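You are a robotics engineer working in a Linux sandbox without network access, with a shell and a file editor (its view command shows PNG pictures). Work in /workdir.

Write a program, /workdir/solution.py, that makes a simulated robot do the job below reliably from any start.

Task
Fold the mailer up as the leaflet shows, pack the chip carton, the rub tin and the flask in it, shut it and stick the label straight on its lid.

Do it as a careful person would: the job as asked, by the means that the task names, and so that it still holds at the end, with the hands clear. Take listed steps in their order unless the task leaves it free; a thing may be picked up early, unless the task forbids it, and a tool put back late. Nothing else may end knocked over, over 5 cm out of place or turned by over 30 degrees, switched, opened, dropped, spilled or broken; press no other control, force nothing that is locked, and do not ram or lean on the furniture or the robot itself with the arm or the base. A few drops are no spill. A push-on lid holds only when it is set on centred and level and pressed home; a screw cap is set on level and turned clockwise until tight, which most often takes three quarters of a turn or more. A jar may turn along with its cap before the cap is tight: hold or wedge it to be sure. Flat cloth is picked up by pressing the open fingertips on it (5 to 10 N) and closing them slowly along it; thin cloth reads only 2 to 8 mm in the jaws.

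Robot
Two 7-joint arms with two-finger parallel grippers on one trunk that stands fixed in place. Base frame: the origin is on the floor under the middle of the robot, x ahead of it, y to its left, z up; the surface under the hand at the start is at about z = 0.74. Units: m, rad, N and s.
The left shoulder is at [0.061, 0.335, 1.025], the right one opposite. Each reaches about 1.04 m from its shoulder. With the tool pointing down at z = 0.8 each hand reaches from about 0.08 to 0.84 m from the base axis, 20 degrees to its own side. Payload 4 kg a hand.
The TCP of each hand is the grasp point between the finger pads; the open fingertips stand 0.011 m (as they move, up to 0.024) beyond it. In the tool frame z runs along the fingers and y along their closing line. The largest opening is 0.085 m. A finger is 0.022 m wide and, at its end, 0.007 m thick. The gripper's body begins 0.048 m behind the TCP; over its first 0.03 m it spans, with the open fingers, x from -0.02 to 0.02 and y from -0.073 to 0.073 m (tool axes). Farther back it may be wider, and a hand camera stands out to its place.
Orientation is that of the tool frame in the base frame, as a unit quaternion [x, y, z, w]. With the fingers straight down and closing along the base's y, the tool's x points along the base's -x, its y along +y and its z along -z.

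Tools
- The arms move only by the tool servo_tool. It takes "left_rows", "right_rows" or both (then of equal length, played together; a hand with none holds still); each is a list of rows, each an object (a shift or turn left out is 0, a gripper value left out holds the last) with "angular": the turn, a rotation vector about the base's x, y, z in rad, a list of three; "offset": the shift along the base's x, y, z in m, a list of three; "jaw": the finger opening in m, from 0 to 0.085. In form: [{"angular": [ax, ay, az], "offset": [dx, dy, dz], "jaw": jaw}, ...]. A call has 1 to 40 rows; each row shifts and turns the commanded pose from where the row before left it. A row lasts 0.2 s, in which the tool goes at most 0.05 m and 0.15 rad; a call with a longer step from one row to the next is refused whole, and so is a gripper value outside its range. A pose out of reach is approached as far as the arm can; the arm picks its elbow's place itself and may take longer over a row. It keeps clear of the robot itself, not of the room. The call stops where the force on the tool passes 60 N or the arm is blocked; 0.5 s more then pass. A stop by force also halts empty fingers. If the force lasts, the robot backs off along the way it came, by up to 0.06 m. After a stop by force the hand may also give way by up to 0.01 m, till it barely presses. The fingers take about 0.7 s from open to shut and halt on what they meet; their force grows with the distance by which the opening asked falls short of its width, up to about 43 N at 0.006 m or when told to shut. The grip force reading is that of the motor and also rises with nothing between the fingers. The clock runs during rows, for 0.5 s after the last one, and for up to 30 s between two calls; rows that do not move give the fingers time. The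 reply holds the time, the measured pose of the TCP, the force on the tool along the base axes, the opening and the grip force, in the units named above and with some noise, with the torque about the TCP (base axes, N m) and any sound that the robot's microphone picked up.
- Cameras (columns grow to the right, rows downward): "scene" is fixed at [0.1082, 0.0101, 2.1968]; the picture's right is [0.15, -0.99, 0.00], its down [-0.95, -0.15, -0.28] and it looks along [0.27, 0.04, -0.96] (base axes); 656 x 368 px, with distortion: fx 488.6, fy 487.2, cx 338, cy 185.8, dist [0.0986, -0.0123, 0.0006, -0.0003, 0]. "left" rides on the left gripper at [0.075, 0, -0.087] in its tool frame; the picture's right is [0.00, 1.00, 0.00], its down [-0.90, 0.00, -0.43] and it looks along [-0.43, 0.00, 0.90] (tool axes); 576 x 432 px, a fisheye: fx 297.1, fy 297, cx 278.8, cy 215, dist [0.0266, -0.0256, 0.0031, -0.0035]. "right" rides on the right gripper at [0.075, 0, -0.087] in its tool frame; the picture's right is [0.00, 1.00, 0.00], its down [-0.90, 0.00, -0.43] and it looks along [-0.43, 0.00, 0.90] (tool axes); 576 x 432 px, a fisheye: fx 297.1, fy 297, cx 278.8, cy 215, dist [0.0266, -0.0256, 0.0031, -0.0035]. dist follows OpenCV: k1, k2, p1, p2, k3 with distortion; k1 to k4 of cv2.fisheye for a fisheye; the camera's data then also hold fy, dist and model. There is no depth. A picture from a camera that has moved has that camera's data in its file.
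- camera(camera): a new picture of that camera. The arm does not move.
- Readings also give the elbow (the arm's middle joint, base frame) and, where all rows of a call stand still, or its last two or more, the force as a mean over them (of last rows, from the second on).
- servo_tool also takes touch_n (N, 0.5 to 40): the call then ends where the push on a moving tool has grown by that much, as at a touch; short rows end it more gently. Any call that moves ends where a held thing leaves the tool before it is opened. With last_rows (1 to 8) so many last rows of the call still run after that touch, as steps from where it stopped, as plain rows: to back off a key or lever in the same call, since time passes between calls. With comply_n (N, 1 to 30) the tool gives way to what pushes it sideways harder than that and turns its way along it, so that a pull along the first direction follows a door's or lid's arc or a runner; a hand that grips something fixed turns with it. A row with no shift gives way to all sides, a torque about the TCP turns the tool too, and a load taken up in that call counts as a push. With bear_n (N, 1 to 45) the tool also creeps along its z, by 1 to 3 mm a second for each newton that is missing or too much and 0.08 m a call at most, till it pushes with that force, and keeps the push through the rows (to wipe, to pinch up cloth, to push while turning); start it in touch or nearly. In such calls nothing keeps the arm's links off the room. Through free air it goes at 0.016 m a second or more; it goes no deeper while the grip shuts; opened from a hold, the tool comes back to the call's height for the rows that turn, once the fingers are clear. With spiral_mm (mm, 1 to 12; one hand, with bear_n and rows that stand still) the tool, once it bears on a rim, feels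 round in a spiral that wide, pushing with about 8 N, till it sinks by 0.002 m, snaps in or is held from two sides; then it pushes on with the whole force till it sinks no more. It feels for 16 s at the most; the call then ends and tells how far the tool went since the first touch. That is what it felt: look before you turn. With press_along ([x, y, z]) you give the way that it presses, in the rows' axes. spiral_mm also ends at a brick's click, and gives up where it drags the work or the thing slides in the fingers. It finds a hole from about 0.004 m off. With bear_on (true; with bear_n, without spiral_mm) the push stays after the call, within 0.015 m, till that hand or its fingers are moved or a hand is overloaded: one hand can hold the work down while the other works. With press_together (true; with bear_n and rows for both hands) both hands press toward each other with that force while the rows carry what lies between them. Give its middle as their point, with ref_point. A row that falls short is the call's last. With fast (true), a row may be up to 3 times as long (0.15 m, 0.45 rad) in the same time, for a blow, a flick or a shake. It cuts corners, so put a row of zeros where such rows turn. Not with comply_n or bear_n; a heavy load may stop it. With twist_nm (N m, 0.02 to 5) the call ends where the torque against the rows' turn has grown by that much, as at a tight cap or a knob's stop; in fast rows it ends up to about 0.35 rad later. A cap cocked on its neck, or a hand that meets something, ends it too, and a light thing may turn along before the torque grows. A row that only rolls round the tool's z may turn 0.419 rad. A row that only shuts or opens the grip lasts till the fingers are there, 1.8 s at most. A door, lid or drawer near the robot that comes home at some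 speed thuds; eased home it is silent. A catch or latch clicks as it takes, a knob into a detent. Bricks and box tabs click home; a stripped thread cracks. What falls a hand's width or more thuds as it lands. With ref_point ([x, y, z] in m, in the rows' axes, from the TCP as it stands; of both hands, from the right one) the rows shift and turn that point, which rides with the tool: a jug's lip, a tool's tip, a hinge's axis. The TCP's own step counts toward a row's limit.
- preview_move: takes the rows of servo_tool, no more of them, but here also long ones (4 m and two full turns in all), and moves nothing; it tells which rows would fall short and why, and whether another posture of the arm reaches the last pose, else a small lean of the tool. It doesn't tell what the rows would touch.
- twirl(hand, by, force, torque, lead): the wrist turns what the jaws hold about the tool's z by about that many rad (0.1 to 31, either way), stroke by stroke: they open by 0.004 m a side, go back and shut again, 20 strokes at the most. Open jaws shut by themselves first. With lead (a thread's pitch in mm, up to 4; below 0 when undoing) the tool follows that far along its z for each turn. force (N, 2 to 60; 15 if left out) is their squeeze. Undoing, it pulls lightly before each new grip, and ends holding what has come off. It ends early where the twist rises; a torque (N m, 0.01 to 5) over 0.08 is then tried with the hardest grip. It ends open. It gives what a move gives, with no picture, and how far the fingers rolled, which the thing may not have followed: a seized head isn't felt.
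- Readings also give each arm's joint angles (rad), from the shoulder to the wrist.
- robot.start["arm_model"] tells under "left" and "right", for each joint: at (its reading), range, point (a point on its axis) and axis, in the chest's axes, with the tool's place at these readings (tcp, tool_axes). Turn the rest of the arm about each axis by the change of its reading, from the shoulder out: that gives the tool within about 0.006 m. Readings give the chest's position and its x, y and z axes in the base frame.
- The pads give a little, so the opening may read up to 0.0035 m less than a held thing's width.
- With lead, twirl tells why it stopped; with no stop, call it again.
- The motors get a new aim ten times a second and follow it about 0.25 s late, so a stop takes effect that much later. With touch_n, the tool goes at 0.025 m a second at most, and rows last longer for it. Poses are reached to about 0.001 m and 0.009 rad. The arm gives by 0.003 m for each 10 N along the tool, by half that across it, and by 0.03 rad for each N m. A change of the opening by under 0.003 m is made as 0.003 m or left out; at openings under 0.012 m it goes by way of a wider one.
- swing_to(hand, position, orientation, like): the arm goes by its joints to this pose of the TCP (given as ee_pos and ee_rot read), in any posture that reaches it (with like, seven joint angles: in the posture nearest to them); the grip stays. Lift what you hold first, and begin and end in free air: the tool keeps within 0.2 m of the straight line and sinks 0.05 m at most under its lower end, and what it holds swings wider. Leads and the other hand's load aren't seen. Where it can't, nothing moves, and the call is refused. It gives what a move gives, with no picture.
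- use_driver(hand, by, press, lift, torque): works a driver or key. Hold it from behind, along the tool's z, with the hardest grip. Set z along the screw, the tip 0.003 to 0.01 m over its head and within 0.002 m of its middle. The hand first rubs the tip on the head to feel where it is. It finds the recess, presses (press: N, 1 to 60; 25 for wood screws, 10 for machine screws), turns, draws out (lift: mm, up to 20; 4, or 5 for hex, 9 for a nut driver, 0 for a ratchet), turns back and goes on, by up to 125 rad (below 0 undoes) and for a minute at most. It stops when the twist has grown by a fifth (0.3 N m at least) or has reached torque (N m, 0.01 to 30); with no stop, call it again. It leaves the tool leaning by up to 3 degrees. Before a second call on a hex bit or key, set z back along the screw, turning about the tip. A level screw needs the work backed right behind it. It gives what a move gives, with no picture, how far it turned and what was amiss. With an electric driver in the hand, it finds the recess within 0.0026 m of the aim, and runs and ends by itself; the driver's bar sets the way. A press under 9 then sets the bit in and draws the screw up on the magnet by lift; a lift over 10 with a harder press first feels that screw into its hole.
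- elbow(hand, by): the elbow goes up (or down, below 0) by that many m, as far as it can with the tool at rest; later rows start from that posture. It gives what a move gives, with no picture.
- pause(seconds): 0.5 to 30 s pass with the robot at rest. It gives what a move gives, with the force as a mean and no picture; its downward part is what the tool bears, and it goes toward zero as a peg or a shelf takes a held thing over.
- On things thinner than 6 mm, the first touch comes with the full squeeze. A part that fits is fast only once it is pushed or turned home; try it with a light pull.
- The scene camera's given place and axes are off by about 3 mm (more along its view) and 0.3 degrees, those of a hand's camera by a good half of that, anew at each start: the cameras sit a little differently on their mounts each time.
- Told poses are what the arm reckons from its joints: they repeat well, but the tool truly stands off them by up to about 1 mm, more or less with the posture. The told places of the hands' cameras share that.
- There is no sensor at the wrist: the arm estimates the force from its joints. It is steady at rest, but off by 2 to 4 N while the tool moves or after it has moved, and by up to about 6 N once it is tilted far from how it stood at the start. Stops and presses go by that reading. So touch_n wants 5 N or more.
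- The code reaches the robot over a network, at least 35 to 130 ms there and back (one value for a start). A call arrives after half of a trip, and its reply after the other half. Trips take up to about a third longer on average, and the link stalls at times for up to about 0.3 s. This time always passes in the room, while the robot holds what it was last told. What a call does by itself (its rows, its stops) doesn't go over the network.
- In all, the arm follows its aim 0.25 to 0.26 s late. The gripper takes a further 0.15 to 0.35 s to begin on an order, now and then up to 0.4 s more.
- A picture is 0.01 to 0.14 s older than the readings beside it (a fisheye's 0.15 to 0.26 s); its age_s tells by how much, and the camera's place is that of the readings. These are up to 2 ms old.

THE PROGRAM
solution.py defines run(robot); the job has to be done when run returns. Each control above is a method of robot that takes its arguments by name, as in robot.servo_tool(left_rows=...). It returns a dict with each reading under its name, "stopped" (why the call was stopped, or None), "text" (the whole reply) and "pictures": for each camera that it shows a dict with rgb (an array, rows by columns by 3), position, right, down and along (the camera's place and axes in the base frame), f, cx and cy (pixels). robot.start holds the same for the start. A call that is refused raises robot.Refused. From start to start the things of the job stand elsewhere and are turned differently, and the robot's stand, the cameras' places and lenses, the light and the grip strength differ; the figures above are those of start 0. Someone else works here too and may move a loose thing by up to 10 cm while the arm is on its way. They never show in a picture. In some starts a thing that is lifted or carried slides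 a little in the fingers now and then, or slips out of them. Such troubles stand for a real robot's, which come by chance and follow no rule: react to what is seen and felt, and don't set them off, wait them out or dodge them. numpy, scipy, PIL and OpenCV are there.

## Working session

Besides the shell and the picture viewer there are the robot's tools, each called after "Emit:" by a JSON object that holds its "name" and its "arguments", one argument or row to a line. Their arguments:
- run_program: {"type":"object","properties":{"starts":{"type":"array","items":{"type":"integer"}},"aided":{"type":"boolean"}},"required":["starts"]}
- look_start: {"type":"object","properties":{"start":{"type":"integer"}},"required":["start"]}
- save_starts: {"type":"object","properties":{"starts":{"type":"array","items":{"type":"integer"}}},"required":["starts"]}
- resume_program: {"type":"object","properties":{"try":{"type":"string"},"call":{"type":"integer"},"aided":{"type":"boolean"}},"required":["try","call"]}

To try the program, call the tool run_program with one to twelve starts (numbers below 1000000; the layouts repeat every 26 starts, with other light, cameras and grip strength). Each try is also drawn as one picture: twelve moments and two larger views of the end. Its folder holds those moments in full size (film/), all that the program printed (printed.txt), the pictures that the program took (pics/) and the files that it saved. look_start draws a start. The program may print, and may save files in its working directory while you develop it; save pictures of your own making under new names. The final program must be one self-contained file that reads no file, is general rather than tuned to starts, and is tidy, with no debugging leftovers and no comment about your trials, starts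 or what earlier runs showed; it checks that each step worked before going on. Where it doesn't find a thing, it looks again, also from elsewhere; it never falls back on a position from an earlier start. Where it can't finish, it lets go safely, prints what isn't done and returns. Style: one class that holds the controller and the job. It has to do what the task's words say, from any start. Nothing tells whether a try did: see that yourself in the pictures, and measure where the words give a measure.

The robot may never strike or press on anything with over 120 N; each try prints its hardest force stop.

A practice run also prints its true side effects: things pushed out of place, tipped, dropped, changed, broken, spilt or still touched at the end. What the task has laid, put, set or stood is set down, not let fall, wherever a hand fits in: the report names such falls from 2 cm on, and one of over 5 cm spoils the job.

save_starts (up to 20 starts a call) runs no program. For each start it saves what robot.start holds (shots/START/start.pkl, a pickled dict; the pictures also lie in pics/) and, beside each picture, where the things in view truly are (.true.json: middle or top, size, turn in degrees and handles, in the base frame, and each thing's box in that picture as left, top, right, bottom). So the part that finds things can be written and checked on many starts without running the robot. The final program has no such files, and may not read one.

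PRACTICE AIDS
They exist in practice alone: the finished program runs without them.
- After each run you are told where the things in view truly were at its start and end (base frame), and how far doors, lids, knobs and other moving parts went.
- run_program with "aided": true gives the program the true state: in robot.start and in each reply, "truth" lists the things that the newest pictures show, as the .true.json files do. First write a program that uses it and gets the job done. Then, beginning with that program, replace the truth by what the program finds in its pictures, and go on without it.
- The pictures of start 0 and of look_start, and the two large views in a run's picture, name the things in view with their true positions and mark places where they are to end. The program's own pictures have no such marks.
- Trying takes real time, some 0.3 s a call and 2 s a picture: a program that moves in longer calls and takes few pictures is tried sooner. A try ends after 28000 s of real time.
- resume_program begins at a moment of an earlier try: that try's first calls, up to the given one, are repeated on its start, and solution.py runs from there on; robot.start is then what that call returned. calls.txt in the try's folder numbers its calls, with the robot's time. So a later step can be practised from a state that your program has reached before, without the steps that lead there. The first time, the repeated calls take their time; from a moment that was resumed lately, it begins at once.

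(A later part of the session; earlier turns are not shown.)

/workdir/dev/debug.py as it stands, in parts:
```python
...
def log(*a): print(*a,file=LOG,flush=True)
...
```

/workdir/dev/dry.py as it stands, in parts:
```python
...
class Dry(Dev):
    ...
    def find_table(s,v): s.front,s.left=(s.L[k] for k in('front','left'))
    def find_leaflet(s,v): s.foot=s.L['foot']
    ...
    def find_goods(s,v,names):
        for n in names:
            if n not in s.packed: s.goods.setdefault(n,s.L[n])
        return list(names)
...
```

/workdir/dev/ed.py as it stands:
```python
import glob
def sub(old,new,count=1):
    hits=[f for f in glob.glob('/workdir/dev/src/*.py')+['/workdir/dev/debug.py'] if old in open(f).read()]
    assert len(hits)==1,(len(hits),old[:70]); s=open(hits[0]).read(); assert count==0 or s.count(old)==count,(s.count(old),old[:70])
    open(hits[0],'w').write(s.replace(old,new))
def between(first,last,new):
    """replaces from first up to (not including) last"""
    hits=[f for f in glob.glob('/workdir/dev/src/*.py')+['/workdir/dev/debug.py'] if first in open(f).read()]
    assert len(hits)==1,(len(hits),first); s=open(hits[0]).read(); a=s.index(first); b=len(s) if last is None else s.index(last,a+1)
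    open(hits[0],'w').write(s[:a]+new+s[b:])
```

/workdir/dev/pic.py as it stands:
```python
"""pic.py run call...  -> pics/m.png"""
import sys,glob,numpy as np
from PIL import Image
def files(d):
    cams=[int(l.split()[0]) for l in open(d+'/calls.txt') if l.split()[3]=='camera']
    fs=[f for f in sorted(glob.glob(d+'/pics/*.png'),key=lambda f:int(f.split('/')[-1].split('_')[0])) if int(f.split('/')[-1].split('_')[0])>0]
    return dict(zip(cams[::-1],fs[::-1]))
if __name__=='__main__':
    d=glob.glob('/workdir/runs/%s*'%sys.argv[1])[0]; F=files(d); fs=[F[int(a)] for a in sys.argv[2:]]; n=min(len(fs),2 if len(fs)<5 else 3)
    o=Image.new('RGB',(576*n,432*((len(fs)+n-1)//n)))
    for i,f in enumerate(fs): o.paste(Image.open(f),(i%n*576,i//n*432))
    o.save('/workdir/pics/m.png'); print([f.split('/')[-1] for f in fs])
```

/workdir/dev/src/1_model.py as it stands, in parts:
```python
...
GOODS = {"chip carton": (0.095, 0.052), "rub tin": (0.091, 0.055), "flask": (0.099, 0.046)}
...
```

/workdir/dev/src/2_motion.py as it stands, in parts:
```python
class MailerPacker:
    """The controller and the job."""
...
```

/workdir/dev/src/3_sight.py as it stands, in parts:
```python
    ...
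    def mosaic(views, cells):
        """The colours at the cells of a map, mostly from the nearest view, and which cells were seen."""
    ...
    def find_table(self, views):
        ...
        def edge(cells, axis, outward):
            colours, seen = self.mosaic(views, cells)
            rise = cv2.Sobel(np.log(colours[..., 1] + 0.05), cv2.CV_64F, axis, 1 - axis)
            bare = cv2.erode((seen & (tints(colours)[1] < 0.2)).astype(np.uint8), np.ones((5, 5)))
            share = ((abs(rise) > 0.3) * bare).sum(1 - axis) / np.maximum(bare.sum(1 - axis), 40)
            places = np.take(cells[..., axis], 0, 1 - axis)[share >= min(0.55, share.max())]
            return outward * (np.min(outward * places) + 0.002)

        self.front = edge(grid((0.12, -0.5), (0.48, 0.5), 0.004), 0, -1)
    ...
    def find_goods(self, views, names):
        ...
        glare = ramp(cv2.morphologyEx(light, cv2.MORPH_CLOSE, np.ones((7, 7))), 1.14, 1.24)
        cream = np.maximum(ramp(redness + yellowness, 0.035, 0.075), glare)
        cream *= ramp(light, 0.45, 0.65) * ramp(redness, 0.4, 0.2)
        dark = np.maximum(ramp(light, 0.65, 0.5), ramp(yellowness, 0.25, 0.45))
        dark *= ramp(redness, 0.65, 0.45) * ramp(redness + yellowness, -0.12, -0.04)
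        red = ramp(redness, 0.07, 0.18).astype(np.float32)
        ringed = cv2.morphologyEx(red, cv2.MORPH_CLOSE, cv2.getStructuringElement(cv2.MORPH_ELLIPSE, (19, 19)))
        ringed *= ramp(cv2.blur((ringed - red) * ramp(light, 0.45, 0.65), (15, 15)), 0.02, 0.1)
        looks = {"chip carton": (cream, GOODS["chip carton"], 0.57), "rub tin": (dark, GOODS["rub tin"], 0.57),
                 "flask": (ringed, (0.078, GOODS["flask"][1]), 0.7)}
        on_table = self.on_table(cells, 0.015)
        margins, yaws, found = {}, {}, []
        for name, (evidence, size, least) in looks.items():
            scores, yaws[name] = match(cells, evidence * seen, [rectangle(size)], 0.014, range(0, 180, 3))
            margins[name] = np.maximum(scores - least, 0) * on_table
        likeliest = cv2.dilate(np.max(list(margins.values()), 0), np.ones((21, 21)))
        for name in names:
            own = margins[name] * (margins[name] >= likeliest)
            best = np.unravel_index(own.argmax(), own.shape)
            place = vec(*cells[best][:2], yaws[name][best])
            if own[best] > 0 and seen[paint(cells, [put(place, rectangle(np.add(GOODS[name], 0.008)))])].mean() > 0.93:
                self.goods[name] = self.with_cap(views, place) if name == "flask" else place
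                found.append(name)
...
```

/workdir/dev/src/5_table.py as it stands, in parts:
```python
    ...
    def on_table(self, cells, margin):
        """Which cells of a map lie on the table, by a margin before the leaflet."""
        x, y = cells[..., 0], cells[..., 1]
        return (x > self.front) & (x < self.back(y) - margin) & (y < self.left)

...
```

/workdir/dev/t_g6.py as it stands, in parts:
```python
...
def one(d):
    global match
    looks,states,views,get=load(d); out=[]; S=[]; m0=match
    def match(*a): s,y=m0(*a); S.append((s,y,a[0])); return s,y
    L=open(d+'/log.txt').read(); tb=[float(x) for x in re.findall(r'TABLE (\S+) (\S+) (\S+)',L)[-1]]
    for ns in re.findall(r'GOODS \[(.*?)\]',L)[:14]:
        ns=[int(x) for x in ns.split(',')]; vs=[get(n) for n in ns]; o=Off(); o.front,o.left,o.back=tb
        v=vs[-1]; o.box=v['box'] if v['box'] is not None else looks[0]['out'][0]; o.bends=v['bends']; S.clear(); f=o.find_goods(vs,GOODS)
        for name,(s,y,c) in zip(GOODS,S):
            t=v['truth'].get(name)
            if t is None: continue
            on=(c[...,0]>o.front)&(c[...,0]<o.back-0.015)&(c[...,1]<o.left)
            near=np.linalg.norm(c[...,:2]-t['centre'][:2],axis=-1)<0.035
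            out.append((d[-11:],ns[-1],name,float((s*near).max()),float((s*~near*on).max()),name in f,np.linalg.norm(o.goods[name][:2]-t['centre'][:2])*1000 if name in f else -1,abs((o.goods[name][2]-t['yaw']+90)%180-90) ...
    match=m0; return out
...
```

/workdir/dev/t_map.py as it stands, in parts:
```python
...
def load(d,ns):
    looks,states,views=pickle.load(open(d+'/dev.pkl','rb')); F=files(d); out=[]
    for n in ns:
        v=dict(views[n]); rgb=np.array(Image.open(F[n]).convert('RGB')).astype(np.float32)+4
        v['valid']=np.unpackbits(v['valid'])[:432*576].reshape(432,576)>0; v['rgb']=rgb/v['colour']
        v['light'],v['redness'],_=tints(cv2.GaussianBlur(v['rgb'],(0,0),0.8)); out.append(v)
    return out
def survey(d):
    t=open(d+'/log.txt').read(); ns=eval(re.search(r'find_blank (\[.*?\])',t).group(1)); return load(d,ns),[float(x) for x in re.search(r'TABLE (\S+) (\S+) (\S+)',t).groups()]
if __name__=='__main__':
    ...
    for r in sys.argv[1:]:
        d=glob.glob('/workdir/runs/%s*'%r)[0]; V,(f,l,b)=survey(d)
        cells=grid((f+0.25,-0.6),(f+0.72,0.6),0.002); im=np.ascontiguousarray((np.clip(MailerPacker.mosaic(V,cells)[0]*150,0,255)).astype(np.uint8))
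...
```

View /workdir/pics/m.png

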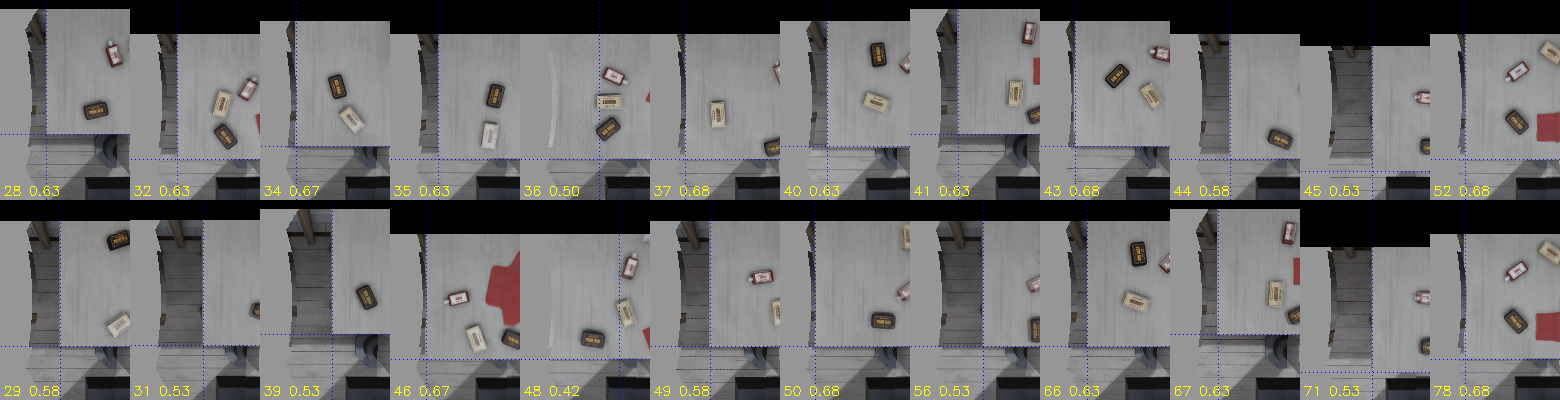

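```bash
cd /workdir/dev; python - <<'E'
from ed import *
sub('''            places = np.take(cells[..., axis], 0, 1 - axis)[share >= min(0.55, share.max())]
            return outward * (np.min(outward * places) + 0.002)
''','''            places = outward * np.take(cells[..., axis], 0, 1 - axis)
            end_of_view = places[bare.any(1 - axis)].max()
            return outward * (places[share >= np.clip(share.max(), 0.35, 0.55)].min(initial=end_of_view) + 0.002)
''')
E
cat > t_e2.py <<'E'
from t_map import *
for d in sorted(glob.glob('/workdir/runs/06[5-8]*')+glob.glob('/workdir/runs/07*')):
    try: V,(f,l,b)=survey(d)
    except Exception: continue
    c=MailerPacker.__new__(MailerPacker); S=[]; o=np.clip
    def clip(a,*k):
        if k==(0.35,0.55): S.append(a)
        return o(a,*k)
    np.clip=clip; c.find_table(V); np.clip=o
    print(d.split('start')[1],'%.2f/%.2f'%tuple(S),'' if abs(c.front-f)+abs(c.left-l)<0.002 else '(%.3f %.3f <- %.3f %.3f)'%(c.front,c.left,f,l),end=' | ')
E
python t_e2.py
cat > t_g8.py <<'E'
"""scores of the goods finder on recorded views: t_g8.py runprefix..."""
from t_map import *
import t_map
def one(d):
    try: V,_=survey(d)
    except Exception: return []
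    looks,states,views=pickle.load(open(d+'/dev.pkl','rb')); out=[]; S=[]; m0=t_map.match
    o=MailerPacker.__new__(MailerPacker); o.find_table(V); o.find_leaflet(V)
    def match(*a): s,y=m0(*a); S.append((s,y,a[0])); return s,y
    t_map.match=match
    for ns in re.findall(r'GOODS \[(.*?)\]',open(d+'/log.txt').read())[:24]:
        ns=[int(x) for x in ns.split(',')]; vs=load(d,ns); o.goods={}
        v=vs[-1]; o.box=v['box'] if v['box'] is not None else looks[0]['out'][0]; o.bends=v['bends']; S.clear(); f=o.find_goods(vs,GOODS)
        for name,(s,y,c) in zip(GOODS,S):
            t=v['truth'].get(name)
            if t is None: continue
            near=np.linalg.norm(c[...,:2]-t['centre'][:2],axis=-1)<0.035; on=o.on_table(c,0.015)
            others=np.any([np.linalg.norm(c[...,:2]-v['truth'][g]['centre'][:2],axis=-1)<0.035 for g in GOODS if g in v['truth']],0)
            out.append((d.split('/')[-1].replace('start',''),ns[-1],name,float((s*near).max()),float((s*~others*on).max()),name in f,np.linalg.norm(o.goods[name][:2]-t['centre'][:2])*1000 if name in f else -1,float((s*~on).max()),t.get('old',False)))
    t_map.match=m0; return out
R=sum(map(one,sorted(d for a in sys.argv[1:] for d in glob.glob('/workdir/runs/%s*'%a))),[])
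for name in GOODS:
    r=[x for x in R if x[2]==name]; f=[x for x in r if x[5] and x[6]<12]
    print(name,'found',len(f),'true low',[(x[0],x[1],round(x[3],2)) for x in sorted(f,key=lambda x:x[3])[:5]],'p10 %.2f'%np.percentile([x[3] for x in f],10))
    print('  false high',[(x[0],x[1],round(x[4],2)) for x in sorted(r,key=lambda x:-x[4])[:6]]); print('  off table',[(x[0],x[1],round(x[7],2)) for x in sorted(r,key=lambda x:-x[7])[:3]])
    print('  wrong',[(x[0],x[1],round(x[6]),x[8]) for x in r if x[5] and x[6]>=12][:8])
E
echo; time OMP_NUM_THREADS=1 timeout 570 python t_g8.py 068 070
```

```text
33 1.00/1.00  | 38 0.97/0.98  | 42 0.97/1.00  | 47 0.97/1.00  | 51 1.00/1.00  | 53 1.00/1.00  | 55 1.00/1.00  | 57 1.00/1.00  | 61 0.97/1.00  | 65 1.00/1.00  | 28 1.00/1.00  | 32 0.97/1.00  | 34 1.00/1.00  | 35 1.00/1.00  | 36 1.00/0.35  | 37 0.92/1.00  | 40 1.00/1.00  | 41 1.00/1.00  | 43 1.00/1.00  | 44 1.00/1.00  | 45 0.99/1.00  | 52 0.94/1.00  | 29 1.00/1.00  | 31 1.00/1.00  | 39 1.00/1.00  | 46 0.92/1.00  | 48 0.92/0.28 (0.282 0.698 <- 0.282 0.422) | 49 1.00/1.00  | 50 1.00/1.00  | 56 0.97/1.00  | 66 1.00/1.00  | 67 1.00/1.00  | 71 0.96/1.00  | 78 0.98/1.00  | 
chip carton found 120 true low [('070_39', 25, 0.63), ('068_35', 14, 0.63), ('070_50', 14, 0.67), ('070_78', 14, 0.7), ('068_40', 55, 0.71)] p10 0.79
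  false high [('068_36', 301, 0.7), ('068_36', 325, 0.69), ('068_34', 307, 0.67), ('068_52', 369, 0.64), ('068_35', 326, 0.59), ('070_48', 367, 0.57)]
  off table [('068_36', 325, 0.7), ('070_48', 26, 0.59), ('070_48', 14, 0.54)]
  wrong [('068_36', 325, 384, False), ('068_52', 369, 580, False), ('070_31', 25, 13, False)]
rub tin found 138 true low [('068_36', 325, 0.72), ('070_66', 391, 0.73), ('070_48', 64, 0.73), ('070_48', 349, 0.74), ('068_52', 342, 0.75)] p10 0.79
  false high [('070_48', 416, 0.66), ('070_29', 40, 0.62), ('070_31', 332, 0.59), ('068_40', 440, 0.57), ('070_66', 415, 0.57), ('070_48', 386, 0.55)]
  off table [('070_48', 449, 0.96), ('070_71', 43, 0.88), ('070_78', 324, 0.88)]
  wrong [('068_37', 323, 15, False), ('070_46', 446, 17, False), ('070_48', 416, 577, False)]
flask found 163 true low [('070_48', 449, 0.81), ('070_48', 364, 0.81), ('070_46', 443, 0.83), ('070_56', 317, 0.83), ('070_31', 40, 0.84)] p10 0.89
  false high [('070_39', 40, 0.61), ('070_39', 381, 0.61), ('070_49', 14, 0.6), ('068_45', 14, 0.6), ('070_39', 384, 0.6), ('070_66', 37, 0.6)]
  off table [('070_48', 38, 0.68), ('070_46', 14, 0.67), ('070_48', 14, 0.66)]
  wrong []
real	4m16.494s
user	4m12.046s
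sys	0m1.632s
```

```bash
cd /workdir/dev; python - <<'E'
from ed import *
sub("places[share >= np.clip(share.max(), 0.35, 0.55)]","places[share > 0.55]")
s=open('t_g8.py').read()
s=s.replace("""        for name,(s,y,c) in zip(GOODS,S):
""","""        col,seen=o.mosaic(vs,S[0][2]); lg=np.log(cv2.GaussianBlur(col,(0,0),0.7)[...,1]+0.05); pr=cv2.blur(abs(lg-cv2.GaussianBlur(lg,(0,0),2)),(11,11))
        for name,(s,y,c) in zip(GOODS,S):
""").replace("t.get('old',False)))","t.get('old',False),pr.flat[(s*near).argmax()],pr.flat[(s*~others*on).argmax()]))")
s+="""    print('  true print',[(x[0],x[1],round(x[3],2),round(float(x[9]),3)) for x in sorted(f,key=lambda x:x[9])[:5]])
    print('  false print',[(x[0],x[1],round(x[4],2),round(float(x[10]),3)) for x in sorted([x for x in r if x[4]>0.5],key=lambda x:-x[10])[:6]])
"""
s=s.replace("print('  off table',[(x[0],x[1],round(x[7],2)) for x in sorted(r,key=lambda x:-x[7])[:3]])","").replace("print('  false high',[(x[0],x[1],round(x[4],2)) for","print('  false high',[(x[0],x[1],round(x[4],2),round(float(x[10]),3)) for").replace("[:24]","[:16]+re.findall(r'GOODS \\[(.*?)\\]',open(d+'/log.txt').read())[16:][:6*('48' in d)]")
open('t_g8.py','w').write(s)
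E
time OMP_NUM_THREADS=1 timeout 570 python t_g8.py 067 068 070 | grep -v "true low\|wrong"
```

```text
  false high [('068_36', 325, 0.75, 0.006), ('068_36', 301, 0.7, 0.004), ('068_34', 307, 0.67, 0.004), ('067_57', 70, 0.65, 0.051), ('068_52', 369, 0.64, 0.007), ('068_35', 326, 0.59, 0.03)]
  true print [('068_35', 326, 0.82, 0.041), ('068_35', 14, 0.63, 0.046), ('067_61', 14, 0.65, 0.051), ('068_44', 352, 0.85, 0.052), ('067_55', 14, 0.89, 0.053)]
  false print [('068_28', 294, 0.5, 0.086), ('067_65', 388, 0.52, 0.083), ('067_65', 46, 0.53, 0.083), ('067_51', 327, 0.5, 0.083), ('068_37', 344, 0.51, 0.083), ('067_65', 58, 0.53, 0.082)]
  false high [('067_38', 408, 0.7, 0.012), ('070_48', 416, 0.66, 0.012), ('070_29', 40, 0.62, 0.188), ('067_47', 25, 0.61, 0.074), ('067_55', 40, 0.61, 0.189), ('070_31', 332, 0.59, 0.008)]
  true print [('070_46', 14, 0.8, 0.056), ('070_56', 14, 0.83, 0.066), ('067_38', 14, 0.69, 0.09), ('070_31', 14, 0.9, 0.091), ('068_44', 25, 0.8, 0.091)]
  false print [('068_32', 315, 0.5, 0.242), ('067_53', 307, 0.52, 0.237), ('067_57', 390, 0.5, 0.23), ('070_78', 304, 0.51, 0.223), ('070_49', 471, 0.5, 0.223), ('070_31', 40, 0.51, 0.223)]
  false high [('070_39', 40, 0.61, 0.198), ('067_42', 28, 0.61, 0.176), ('067_47', 337, 0.61, 0.201), ('070_39', 381, 0.61, 0.193), ('067_38', 46, 0.61, 0.16), ('067_38', 58, 0.6, 0.166)]
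  true print [('070_71', 14, 0.91, 0.077), ('070_49', 14, 0.87, 0.083), ('070_56', 14, 0.92, 0.087), ('070_48', 449, 0.81, 0.088), ('067_42', 14, 0.94, 0.09)]
  false print [('067_51', 369, 0.59, 0.241), ('067_51', 58, 0.58, 0.228), ('070_49', 495, 0.54, 0.224), ('068_43', 347, 0.53, 0.224), ('070_49', 498, 0.56, 0.222), ('067_65', 100, 0.58, 0.222)]
real	6m56.176s
user	6m48.006s
sys	0m2.472s
```

```bash
cd /workdir/dev; ./S -b 070_start67 070_start49 070_start56 070_start66 | grep -v "left the tool" | cut -c1-220; ./R2 070 | cut -c1-250
```

```text
# 070_start67
247 564s seat_side<roll_side l(-94,26,13) F(-0,2,11) o10.9 !! stopped in row 1 (left hand): the force on the tool passed its limit at 66 N (the readings are from after the
roll the left side over @222 517.5s TROUBLE stopped in row 1 (left hand): the force on the tool passed its limit at 66 N (the readings are from after the stop); the commanded pose is now the measured one
roll the left side over @258 585.7s TROUBLE the left side isn't between the fingers
   NOTE label on lid 22.8,2.4,0.6 True true 22,1,90,2,11
   NOTE label on lid 23.2,1.9,0.6 True true 24,-0,72,0,2
   NOTE label on lid 23.3,1.9,0.7 True true 24,-0,72,0,2
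 END 1517s
# 070_start49
 REFUSED swing_to it found no way there; nothing moved
pack the flask @483 998.0s TROUBLE it found no way there; nothing moved
   NOTE label on lid 23.4,3.7,-0.2 True true 23,2,90,0,10
   NOTE label on lid 23.7,3.3,-0.6 True true 24,1,72,0,2
   NOTE label on lid 23.6,3.3,-0.7 True true 24,1,72,0,2
 END 1391s
# 070_start56
   NOTE label on lid 24.1,3.1,0.2 True true 24,1,89,0,10
   NOTE label on lid 24.4,2.1,0.0 True true 25,-0,72,0,2
   NOTE label on lid 24.3,2.1,0.1 True true 26,-1,72,0,2
 END 1151s
# 070_start66
   NOTE label on lid 21.0,4.1,0.4 True true 21,2,89,1,10
   NOTE label on lid 24.8,2.5,0.2 True true 25,1,89,1,9
   NOTE label on lid 25.2,1.9,-0.1 True true 26,-0,72,0,2
   NOTE label on lid 25.2,2.0,-0.2 True true 26,-1,72,0,2
 END 1238s
070_29 L [59/121 o9.1] 81/99 u95 z11 F-4,21 o10.3* | R [69/110 o9.6] 80/99 u94 z12 F3,6 o10.3*
070_31 L [77/103 o9.2] 81/100 u93 z12 F-0,7 o9.5* | R [75/105 o9.5] 81/99 u94 z14 F-2,2 o9.5*
070_39 L [69/111 o9.2] 80/100 u94 z13 F-5,19 o9.7* | R [72/108 o9.2] 80/99 u93 z12 F0,7 o10.3*
070_46 L [69/111 o9.6] 69/111 u94 z12 F-7,44 o10.3; 69/110 u94 z12 F-4,44 o10.3; 79/101 u95 z12 F-2,13 o9.1* | R [69/111 o9.6] 69/111 u92 z12 F17,46 o10.8; 81/99 u94 z12 F3,5 o9.6*
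070_48 L [69/111 o9.2] 69/111 u93 z12 F-5,45 o10.3; 69/110 u93 z12 F-6,44 o10.3; 81/99 u94 z12 F-5,18 o9.2* | R [72/110 o9.7] 79/100 u94 z13 F5,3 o9.9*
070_49 L [69/112 o9.4] 71/109 u93 z12 F3,37 o11.3; 81/99 u94 z12 F1,18 o9.4* | R [73/108 o9.7] 80/100 u95 z12 F5,6 o10.1*
070_50 L [69/112 o9.2] 79/101 u94 z12 F-2,15 o9.2* | R [69/109 o9.2] 80/102 u94 z16 F-1,6 o9.6*
070_56 L [69/111 o9.1] 92/88 u94 z10 F-4,34 o9.9* | R [72/108 o9.5] 81/100 u94 z15 F1,3 o9.5*
070_66 L [69/111 o9.1] 69/109 u93 z12 F-5,45 o10.4; 81/100 u94 z12 F1,16 o9.7* | R [58/121 o9.1] 69/110 u91 z13 F13,44 o11.2; 81/99 u93 z12 F5,19 o9.1*
070_67 L [70/111 o9.3] 70/111 u93 z12 F-6,40 o10.2; | L | L [69/110 o9.3] 80/100 u94 z13 F-5,24 o9.3* | R [69/111 o9.3] 80/100 u94 z12 F3,7 o9.9*
070_71 L [69/109 o9.7] 80/99 u93 z12 F-2,7 o10.4* | R [73/105 o9.7] 80/99 u94 z15 F3,2 o10.1*
070_78 L [69/110 o9.4] 80/100 u94 z13 F-3,21 o9.4* | R 80/100 u94 z21 F1,-1 o9.7*
```

```bash
cd /workdir/dev; python - <<'E'
from ed import *
sub('''        on_table = self.on_table(cells, 0.015)
''','''        shade = np.log(light + 0.05)
        printed = cv2.blur(abs(shade - cv2.GaussianBlur(shade, (0, 0), 2)), (11, 11)) > 0.022  # unlike shadow or glare
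        possible = printed & self.on_table(cells, 0.015)
''')
sub("np.maximum(scores - least, 0) * on_table","np.maximum(scores - least, 0) * possible")
sub('''"chip carton": (cream, GOODS["chip carton"], 0.57), "rub tin": (dark, GOODS["rub tin"], 0.57)''','''"chip carton": (cream, GOODS["chip carton"], 0.57), "rub tin": (dark, GOODS["rub tin"], 0.63)''')
E
./Q 070_start67 232 300 170 | grep -v "travel<post"
```

```text
232 542s roll_side l(-71,-1,68) F(-0,1,1) o70.4  | liw=22 low=90 lwt=59
233 545s roll_side l(-72,-1,45) F(-2,0,2) o54.7  | liw=31 lwt=88
234 548s roll_side l(-91,-0,31) F(-2,-2,4) o30.4  | bw=85 liw=72 lwt=91
235 550s roll_side l(-93,3,23) F(1,-1,2) o16.0  | lbe=90 liw=104 lwt=70
236 552s roll_side l(-94,3,24) F(-0,-2,2) o9.3  | liw=111
237 554s seat_side l(-93,3,23) F(1,-1,-2) o16.3
238 555s seat_side l(-93,27,19) F(-0,-0,1) o16.3
239 556s seat_side l(-94,27,19) F(-2,1,1) o10.2
240 557s seat_side l(-94,27,17) F(-3,0,6) o10.9
241 558s seat_side l(-94,28,13) F(-4,-0,6) o10.9
242 559s seat_side l(-94,28,13) F(-4,0,13) o10.9
243 560s seat_side l(-94,28,13) F(-5,-1,22) o10.2
244 561s seat_side l(-94,28,12) F(-6,-1,32) o10.2
245 562s seat_side l(-93,28,12) F(-6,-2,40) o10.2
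246 563s seat_side l(-94,26,12) F(-2,-0,6) o10.9 !!L1
247 564s seat_side l(-94,26,13) F(-0,2,11) o10.9 !! stopped in row 1 (left hand): the force on the tool passed its limit at 66 N (the readings are from after the
TROUBLE stopped in row 1 (left hand): the force on the tool passed its limit at 66 N (the readings are from after the stop); the commanded pose is now the measured one
248 567s let_go<recover l(-94,24,14) F(0,1,1) o38.4
249 568s let_go<recover l(-95,6,69) F(1,0,-2) o38.4
250 569s let_go<recover r(52,-58,44) F(-1,0,0) o30.1
251 570s let_go<recover r(72,-60,101) F(-1,-1,-0) o30.1
  FIT look [256, 258] 449,-18,-91 err (0.3,-0.7,0.6) share 0.92 m-55522 fw=91/88 bw=85/85 l=-1/0 lfe=92/90 lbe=93/90 low=89/90 lwt=73/69 liw=100/109 rfe=-34/-32 rbe=-37/-
  FIT look [256, 258] 449,-18,-91 err (0.0,-0.6,0.5) share 0.92 m-55461 fw=91/88 bw=85/85 l=0/0 lfe=92/90 lbe=93/90 low=97/90 lwt=30/69 liw=74/109 rfe=-33/-32 rbe=-36/-36
  FIT look [256, 258] 449,-18,-91 err (0.0,-0.6,0.5) share 0.94 m-55454 fw=91/88 bw=85/85 l=0/0 lfe=92/90 lbe=93/90 low=100/90 lwt=9/69 liw=67/109 rfe=-33/-32 rbe=-36/-36
  FIT look [256, 258] 449,-18,-91 err (0.1,-0.7,0.6) share 0.93 m-55369 fw=91/88 bw=85/85 l=-1/0 lfe=92/90 lbe=93/90 low=91/90 lwt=61/69 liw=22/109 rfe=-34/-32 rbe=-37/-3
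  FIT look [256, 258] 449,-18,-91 err (-0.0,-0.6,0.5) share 0.92 m-55240 fw=91/88 bw=85/85 l=-1/0 lfe=92/90 lbe=93/90 low=-223/90 lwt=-6/69 liw=-2/109 rfe=-33/-32 rbe=-37
== roll the left side over @258 585.7s
  FIT look [262, 264] 449,-18,-91 err (0.5,-1.4,0.6) share 0.79 m-59247 fw=91/88 bw=85/85 l=0/0 lfe=92/90 lbe=93/90 low=86/90 lwt=73/69 liw=100/109 rfe=-33/-32 rbe=-36/-3
265 600s rise<travel r(342,-20,300) F(-0,-1,0)
266 608s travel<take_handle*swing_to r(342,-20,300) F(0,-1,-0)
267 610s travel<take_handle r(65,-66,86) F(0,0,2) o45.1
  FIT watch [269] 448,-18,-92 err (-0.2,-1.9,0.4) share 0.91 m-12410  0.1s
270 613s take_handle<carry r(50,-65,44) F(-0,-1,3) o45.1
271 614s take_handle<carry r(50,-61,44) F(-1,-1,-2) o20.5
272 616s take_handle<carry r(50,-61,44) F(-1,-1,-1) o2.9
  FIT look [276] 447,15,-91 err (-31.9,-1.2,-0.1) share 0.72 m-33283 fw=91/88 bw=86/84 l=6/0 lfe=92/89 lbe=93/90 low=79/90 lwt=73/48 liw=100/65 rfe=-27/-32 rbe=-36/-36 0.
277 636s rise<travel l(-307,-30,283) F(2,-1,-2)
278 639s rise<travel l(-344,-32,299) F(1,-0,-1)
279 651s travel*swing_to l(-345,-35,300) F(-0,-1,-1)
280 655s travel l(-216,-1,67) F(1,-0,-0)  | low=51
281 660s roll_side l(-64,1,57) F(10,-1,14) o69.1 r(79,-59,43) F(-8,0,-0) o2.9  | lbe=110 liw=102 low=67 lwt=14 mailer(449,-12,741,-91,0)
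282 663s roll_side l(-87,-0,38) F(1,-3,4) o65.6  | bw=87 lbe=84 lfe=85 liw=77 low=52 lwt=41 mailer(448,-15,742,-91,0)
283 665s roll_side l(-90,2,33) F(3,-5,7) o67.2  | liw=70 low=44 lwt=50
284 667s roll_side l(-91,3,32) F(5,-2,2) o67.2  | low=40 lwt=47
TROUBLE the left side isn't between the fingers
285 669s let_go<recover l(-92,2,39) F(1,-1,-1) r(83,-60,44) F(-0,-1,2) o2.9  | liw=65 lwt=42 mailer(448,-18,742,-91,0)
286 670s let_go<recover l(-95,-4,95) F(1,-1,-1)
287 671s let_go<recover r(83,-59,44) F(-0,-1,0) o30.1
288 672s let_go<recover r(105,-61,101) F(-1,-1,1) o30.1
290 677s rise<travel l(-95,-4,300) F(1,-3,-1)
  FIT look [294, 296] 447,-18,-91 err (0.8,-1.2,-0.3) share 0.94 m-56124 fw=90/88 bw=88/87 l=-1/0 lfe=92/84 lbe=93/83 low=41/41 lwt=36/42 liw=73/65 rfe=-32/-32 rbe=-35/-3
  FIT look [294, 296] 447,-18,-91 err (0.7,-1.2,-0.3) share 0.94 m-56277 fw=90/88 bw=88/87 l=-1/0 lfe=92/84 lbe=93/83 low=41/41 lwt=30/42 liw=79/65 rfe=-32/-32 rbe=-35/-3
  FIT look [294, 296] 447,-18,-91 err (0.7,-1.2,-0.3) share 0.94 m-56250 fw=90/88 bw=88/87 l=-1/0 lfe=92/84 lbe=93/83 low=41/41 lwt=36/42 liw=73/65 rfe=-32/-32 rbe=-35/-3
  FIT look [294, 296] 447,-18,-91 err (0.7,-1.1,-0.3) share 0.93 m-56131 fw=90/88 bw=88/87 l=-1/0 lfe=92/84 lbe=93/83 low=41/41 lwt=64/42 liw=44/65 rfe=-32/-32 rbe=-35/-3
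  FIT look [294, 296] 447,-18,-91 err (0.8,-1.2,-0.3) share 0.94 m-56136 fw=90/88 bw=88/87 l=-1/0 lfe=92/84 lbe=93/83 low=41/41 lwt=35/42 liw=74/65 rfe=-32/-32 rbe=-35/-3
== roll the left side over @296 685.7s
299 701s rise<travel r(343,-20,300) F(0,-1,0)
```

```bash
cd /workdir/dev; sed -n 320,432p src/6_fold.py; grep -n "== " /workdir/runs/070_start78/log.txt | tr '\n' ' '; n=$(grep -n "== fold the left wing" /workdir/runs/070_start78/log.txt | cut -d: -f1); sed -n "$n,+34p" /workdir/runs/070_start78/log.txt | grep "lw=\|rw=" | cut -c1-150; ./S 070_start56 | grep -c xx;  grep "seat_side" /workdir/runs/070_start56/log.txt | head -12 | cut -c1-150
```

```text
    # The lid

    @staticmethod
    def tuck_pinch(s, lid, tuck, jaw=0.0, back=0.0):
        axes, rotation = lean(s * X, s * 62), turn(X, lid + tuck)
        ridge = LID_HINGE + turn(X, lid) @ (0.1145 * Z)
        return ridge + rotation @ (vec(s * 0.05, 0, 0.04) - back * axes[:, 2]), rotation @ axes, jaw

    def hold_tuck(self, s):
        hand, other = HANDS[s], HANDS[-s]
        lid, tuck = self.bends["lid"] + 90 - self.bends["back wall"], max(0, self.bends["tuck"])
        if self.task[other] is None:
            self.post(other)
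        self.travel(hand, self.tuck_pinch(s, lid, tuck, 0.05, 0.06), 0.2, [self.tuck_pinch(s, 0, a) for a in span(0, 100)])
        if self.task[other] is None:
            self.watch(other)
        self.run(hand, [self.tuck_pinch(s, lid, tuck, 0.05)], 0.1)
        self.run(hand, [self.tuck_pinch(s, lid, tuck, 0.02)], 0.03)
        self.grip(hand, 0.0)
        self.task[hand] = "tuck"

    def hold_rim(self):
        """Holds the mailer down by the top of its right side, clear of the lid's way."""
        if self.task["right"] is None:
            self.post("left")
            self.press("right", vec(0.104, 0, 0.072), lean(X, 25), vec(0, 0, 14), top=0.11)

    def wing_path(self, s, first, last):
        path = []
        for angle in span(first, last, 8):
            axes = lean(s * X, s * np.interp(angle, [0, 60, 100, 140, 175], [50, 50, 40, 25, 15]),
                        np.interp(angle, [0, 45, 90, 130, 175], [5, -10, -20, -30, -38]))
            path.append((self.against(vec(s * 0.087, 0.06, 0.138), s * X, -Y, angle, 0.061, 0.014, axes), axes, 0.0))
        return path

    def fold_wing(self, s):
        hand, path = HANDS[s], self.wing_path(s, -15, 177)
        tip, axes, jaw = path[0]
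        self.hold_tuck(-s)
        self.travel(hand, (tip + vec(0.05 * s, 0.01, 0.02), axes, jaw), 0.16, path)
        self.run(hand, [(tip + 0.01 * Y, axes, jaw)] + path, 0.09)
        self.pause(4)
        self.run(hand, self.wing_path(s, 177, 85), 0.1)
        self.shift(hand, vec(0.08 * s, -0.03, 0))
        self.let_go(HANDS[-s])

    def fold_tuck(self):
        """Creases the tuck. A lid that leans forward is first bent back, so that it stands stiff."""
        lid, tuck = self.bends["lid"], max(0, self.bends["tuck"])
        self.hold_rim()
        self.hold_tuck(-1)
        if lid > 8:
            self.run("left", [self.tuck_pinch(-1, a, tuck) for a in span(lid, -30)], 0.1)
            self.pause(3)
            self.run("left", [self.tuck_pinch(-1, a, tuck) for a in span(-30, 0)], 0.1)
        self.run("left", [self.tuck_pinch(-1, 0, a) for a in span(tuck, 100)], 0.1)
        self.pause(5)
        self.run("left", [self.tuck_pinch(-1, 0, a) for a in span(100, 54)], 0.1)
        self.let_go("left")

    def shut(self):
        """Pinches the tuck in against the lid, steers it behind the front wall and presses the lid home."""
        def roof(lid, tuck):
            ridge = LID_HINGE + turn(X, lid) @ (0.1145 * Z)
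            return (ridge + turn(X, lid + tuck) @ vec(0, CARD / 2, np.interp(tuck, [70, 105], [0.034, 0.044])),
                    ridge + turn(X, lid) @ vec(0, CARD / 2, -0.04))

        def straddle(front, tilt, jaw):
            return front + vec(0, cos(tilt), -sin(tilt)) * jaw / 2, lean(-X, 0, tilt), jaw

        def slope(front, back):
            return np.degrees(np.arctan2(front[2] - back[2], back[1] - front[1]))

        def pinch(first, last):
            path = []
            for tuck in span(first, last, 3):
                front, back = roof(np.interp(tuck, [55, 72, 87, 100, 113], [0, 14, 27, 38, 52]), tuck)
                jaw = min(OPEN, np.linalg.norm(back - front) + np.interp(tuck, [80, 95], [0.02, 0]))
                path.append(straddle(front, min(slope(front, back), np.interp(tuck, [50, 75], [-18, 8])), jaw))
            return path

        def close(first):
            path = []
            for lid in span(first, 90, 2):
                tilt = np.interp(lid, [63, 80], [slope(*roof(63, 113)), 0])
                jaw = np.interp(lid, [63, 76], [np.linalg.norm(np.subtract(*roof(63, 113))), OPEN])
                path.append(straddle(roof(lid, 113)[1] - vec(0, cos(tilt), -sin(tilt)) * jaw, tilt, jaw))
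            return path

        def steer():
            if self.bends["lid"] > 8 or self.bends["tuck"] < 40:
                self.fold_tuck()
                self.look("right", {"lid": 0, "tuck": 54})
            start = self.bends["tuck"] - 9
            tip, axes, jaw = pinch(start, start)[0]
            self.travel("left", (tip + 0.02 * Z, axes, jaw), 0.25, pinch(start, 113))
            holds = [straddle(front, slope(front, back), np.linalg.norm(back - front))
                     for front, back in (roof(lid, 113) for lid in span(52, 63, 2))]
            for path in (pinch(start, 75), pinch(75, 95), pinch(95, 113), holds, close(63)[:8]):
                if self.run("left", path, 0.04, touch=15):
                    raise RuntimeError("the lid doesn't give way")

        self.hold_rim()
        if self.bends["lid"] > (58 if self.bends["tuck"] > 85 else 72):
            self.travel("left", close(min(self.bends["lid"] - 8, 76))[0], 0.16)
            self.run("left", close(min(self.bends["lid"] - 8, 76)), 0.02)
        else:
            steer()
            self.run("left", close(63)[8:], 0.03)
        self.shift("left", -0.004 * Z, 0.02)
        self.shift("left", 0.01 * Z, 0.02)
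        self.shift("left", 0.06 * Z, 0.05)
        self.let_go("right")
14:== slide the blank square @20 54.8s 27:== crease the front wall @38 90.1s 48:== crease the back wall @61 138.7s 78:== stand the back wall up @94 210.2s 103:== stand the front wall up @122 260.0s 127:== fold the left ears in @148 312.4s 150:== roll the left side over @176 393.4s 182:== fold the right ears in @204 450.0s 209:== roll the right side over @237 542.4s 236:== move the mailer @261 587.7s 244:== pack the chip carton @271 608.9s 261:== pack the rub tin @293 648.5s 279:== pack the flask @316 686.9s 299:== move the mailer @344 729.2s 313:== fold the left wing in @364 758.3s 332:== fold the right wing in @386 801.8s 350:== shut the lid @407 854.7s 386:== take the label @443 926.1s 397:== lay the label on the lid @455 955.4s 375 783s fold_wing<act l(-41,49,137) F(-1,-2,1)  | carton(534,101,751,0,0) lw=172 tin(537,100,767,179,0)
377 791s fold_wing<act l(-102,15,137) F(2,-1,-2)  | flask(538,100,783,1,0) lw=100 mailer(532,100,742,-91,0)
  FIT look [384, 386] 534,99,-91 err (-0.5,1.7,-0.1) share 0.96 m-31973 l=2/1 lw=98/100 0.2s
  FIT look [384, 386] 534,99,-91 err (-0.5,1.7,-0.1) share 0.96 m-31820 l=2/1 lw=97/100 0.3s
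394 820s fold_wing<act r(41,47,138) F(0,-3,-2)  | carton(537,101,751,1,0) flask(541,100,783,1,0) mailer(535,100,742,-91,0) rw=172 tin(540,100,767,179,
396 828s fold_wing<act r(102,14,138) F(3,-2,-2)  | rw=100
0
201 478s seat_side<roll_side l(-94,3,23) F(-0,1,-1) o16.3  
202 479s seat_side<roll_side l(-94,27,17) F(-1,0,-1) o16.3  
203 480s seat_side<roll_side l(-94,27,17) F(-1,0,-2) o10.3  
204 481s seat_side<roll_side l(-94,27,17) F(-1,-1,3) o10.3  
205 482s seat_side<roll_side l(-94,28,13) F(0,0,6) o10.3  
206 483s seat_side<roll_side l(-94,28,13) F(-1,-2,13) o10.3  
207 484s seat_side<roll_side l(-94,28,12) F(-2,-3,22) o10.3  
208 484s seat_side<roll_side l(-93,28,12) F(-3,-4,29) o10.3  
209 485s seat_side<roll_side l(-94,28,10) F(-4,-3,34) o9.9 !! heard: click, click | liw=88 lwt=92
210 487s seat_side<roll_side  | bw=88
211 488s seat_side<roll_side l(-94,27,11) F(-0,2,0) o9.5  
212 489s seat_side<roll_side l(-93,26,12) F(1,0,-2) o24.7  
```

```bash
cd /workdir/dev; n=$(grep -n "REFUSED" /workdir/runs/070_start49/log.txt | head -1 | cut -d: -f1); sed -n "$((n-4)),$((n+12))p" /workdir/runs/070_start49/log.txt | cut -c1-130; grep -c REFUSED /workdir/runs/06[5-9]*/log.txt /workdir/runs/070*/log.txt | grep -v ":0"; grep -n "swing_to" /workdir/runs/070_start49/calls.txt | tail -8 | cut -c1-250
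```

```text
483 998s pack<act l(-191,-36,100) F(0,1,0) o67.1  
== pack the flask @483 998.0s
484 1007s rise<travel l(-362,-59,277) F(-1,1,0) o67.1  
485 1009s rise<travel l(-393,-63,301) F(0,1,-1) o67.1  
REFUSED swing_to it found no way there; nothing moved
TROUBLE it found no way there; nothing moved
== pack the flask @485 1009.3s
486 1011s rise<travel l(-393,-63,301) F(0,0,-1) o67.1  
487 1026s travel<post*swing_to l(-390,-61,299) F(-0,1,1) o67.1  
488 1029s travel<post l(-139,-20,200) F(-1,1,1)  
  FIT look [490, 492] 480,-30,-90 err (-1.0,0.1,0.1) share 0.89 m-36114 l=-1/0 0.1s
493 1036s travel<search l(-439,106,270) F(1,0,1)  
  GOODS [495] flask:(0.5,0.9,-1.0)
496 1040s travel<pick l(-397,129,54) F(1,1,2)  
  GOODS [498] flask:(0.5,0.4,-4.0)
499 1043s pick<pack l(-397,130,24) F(0,0,1) o69.8  
500 1045s pick<pack l(-397,129,3) F(-1,1,1) o69.8  
/workdir/runs/070_start49/log.txt:1
1:1 12.7 s swing_to
2:2 18.1 s swing_to
17:17 53.1 s swing_to
198:198 390.3 s swing_to
386:386 784.8 s swing_to
407:407 849.6 s swing_to
487:487 1026.4 s swing_to
```

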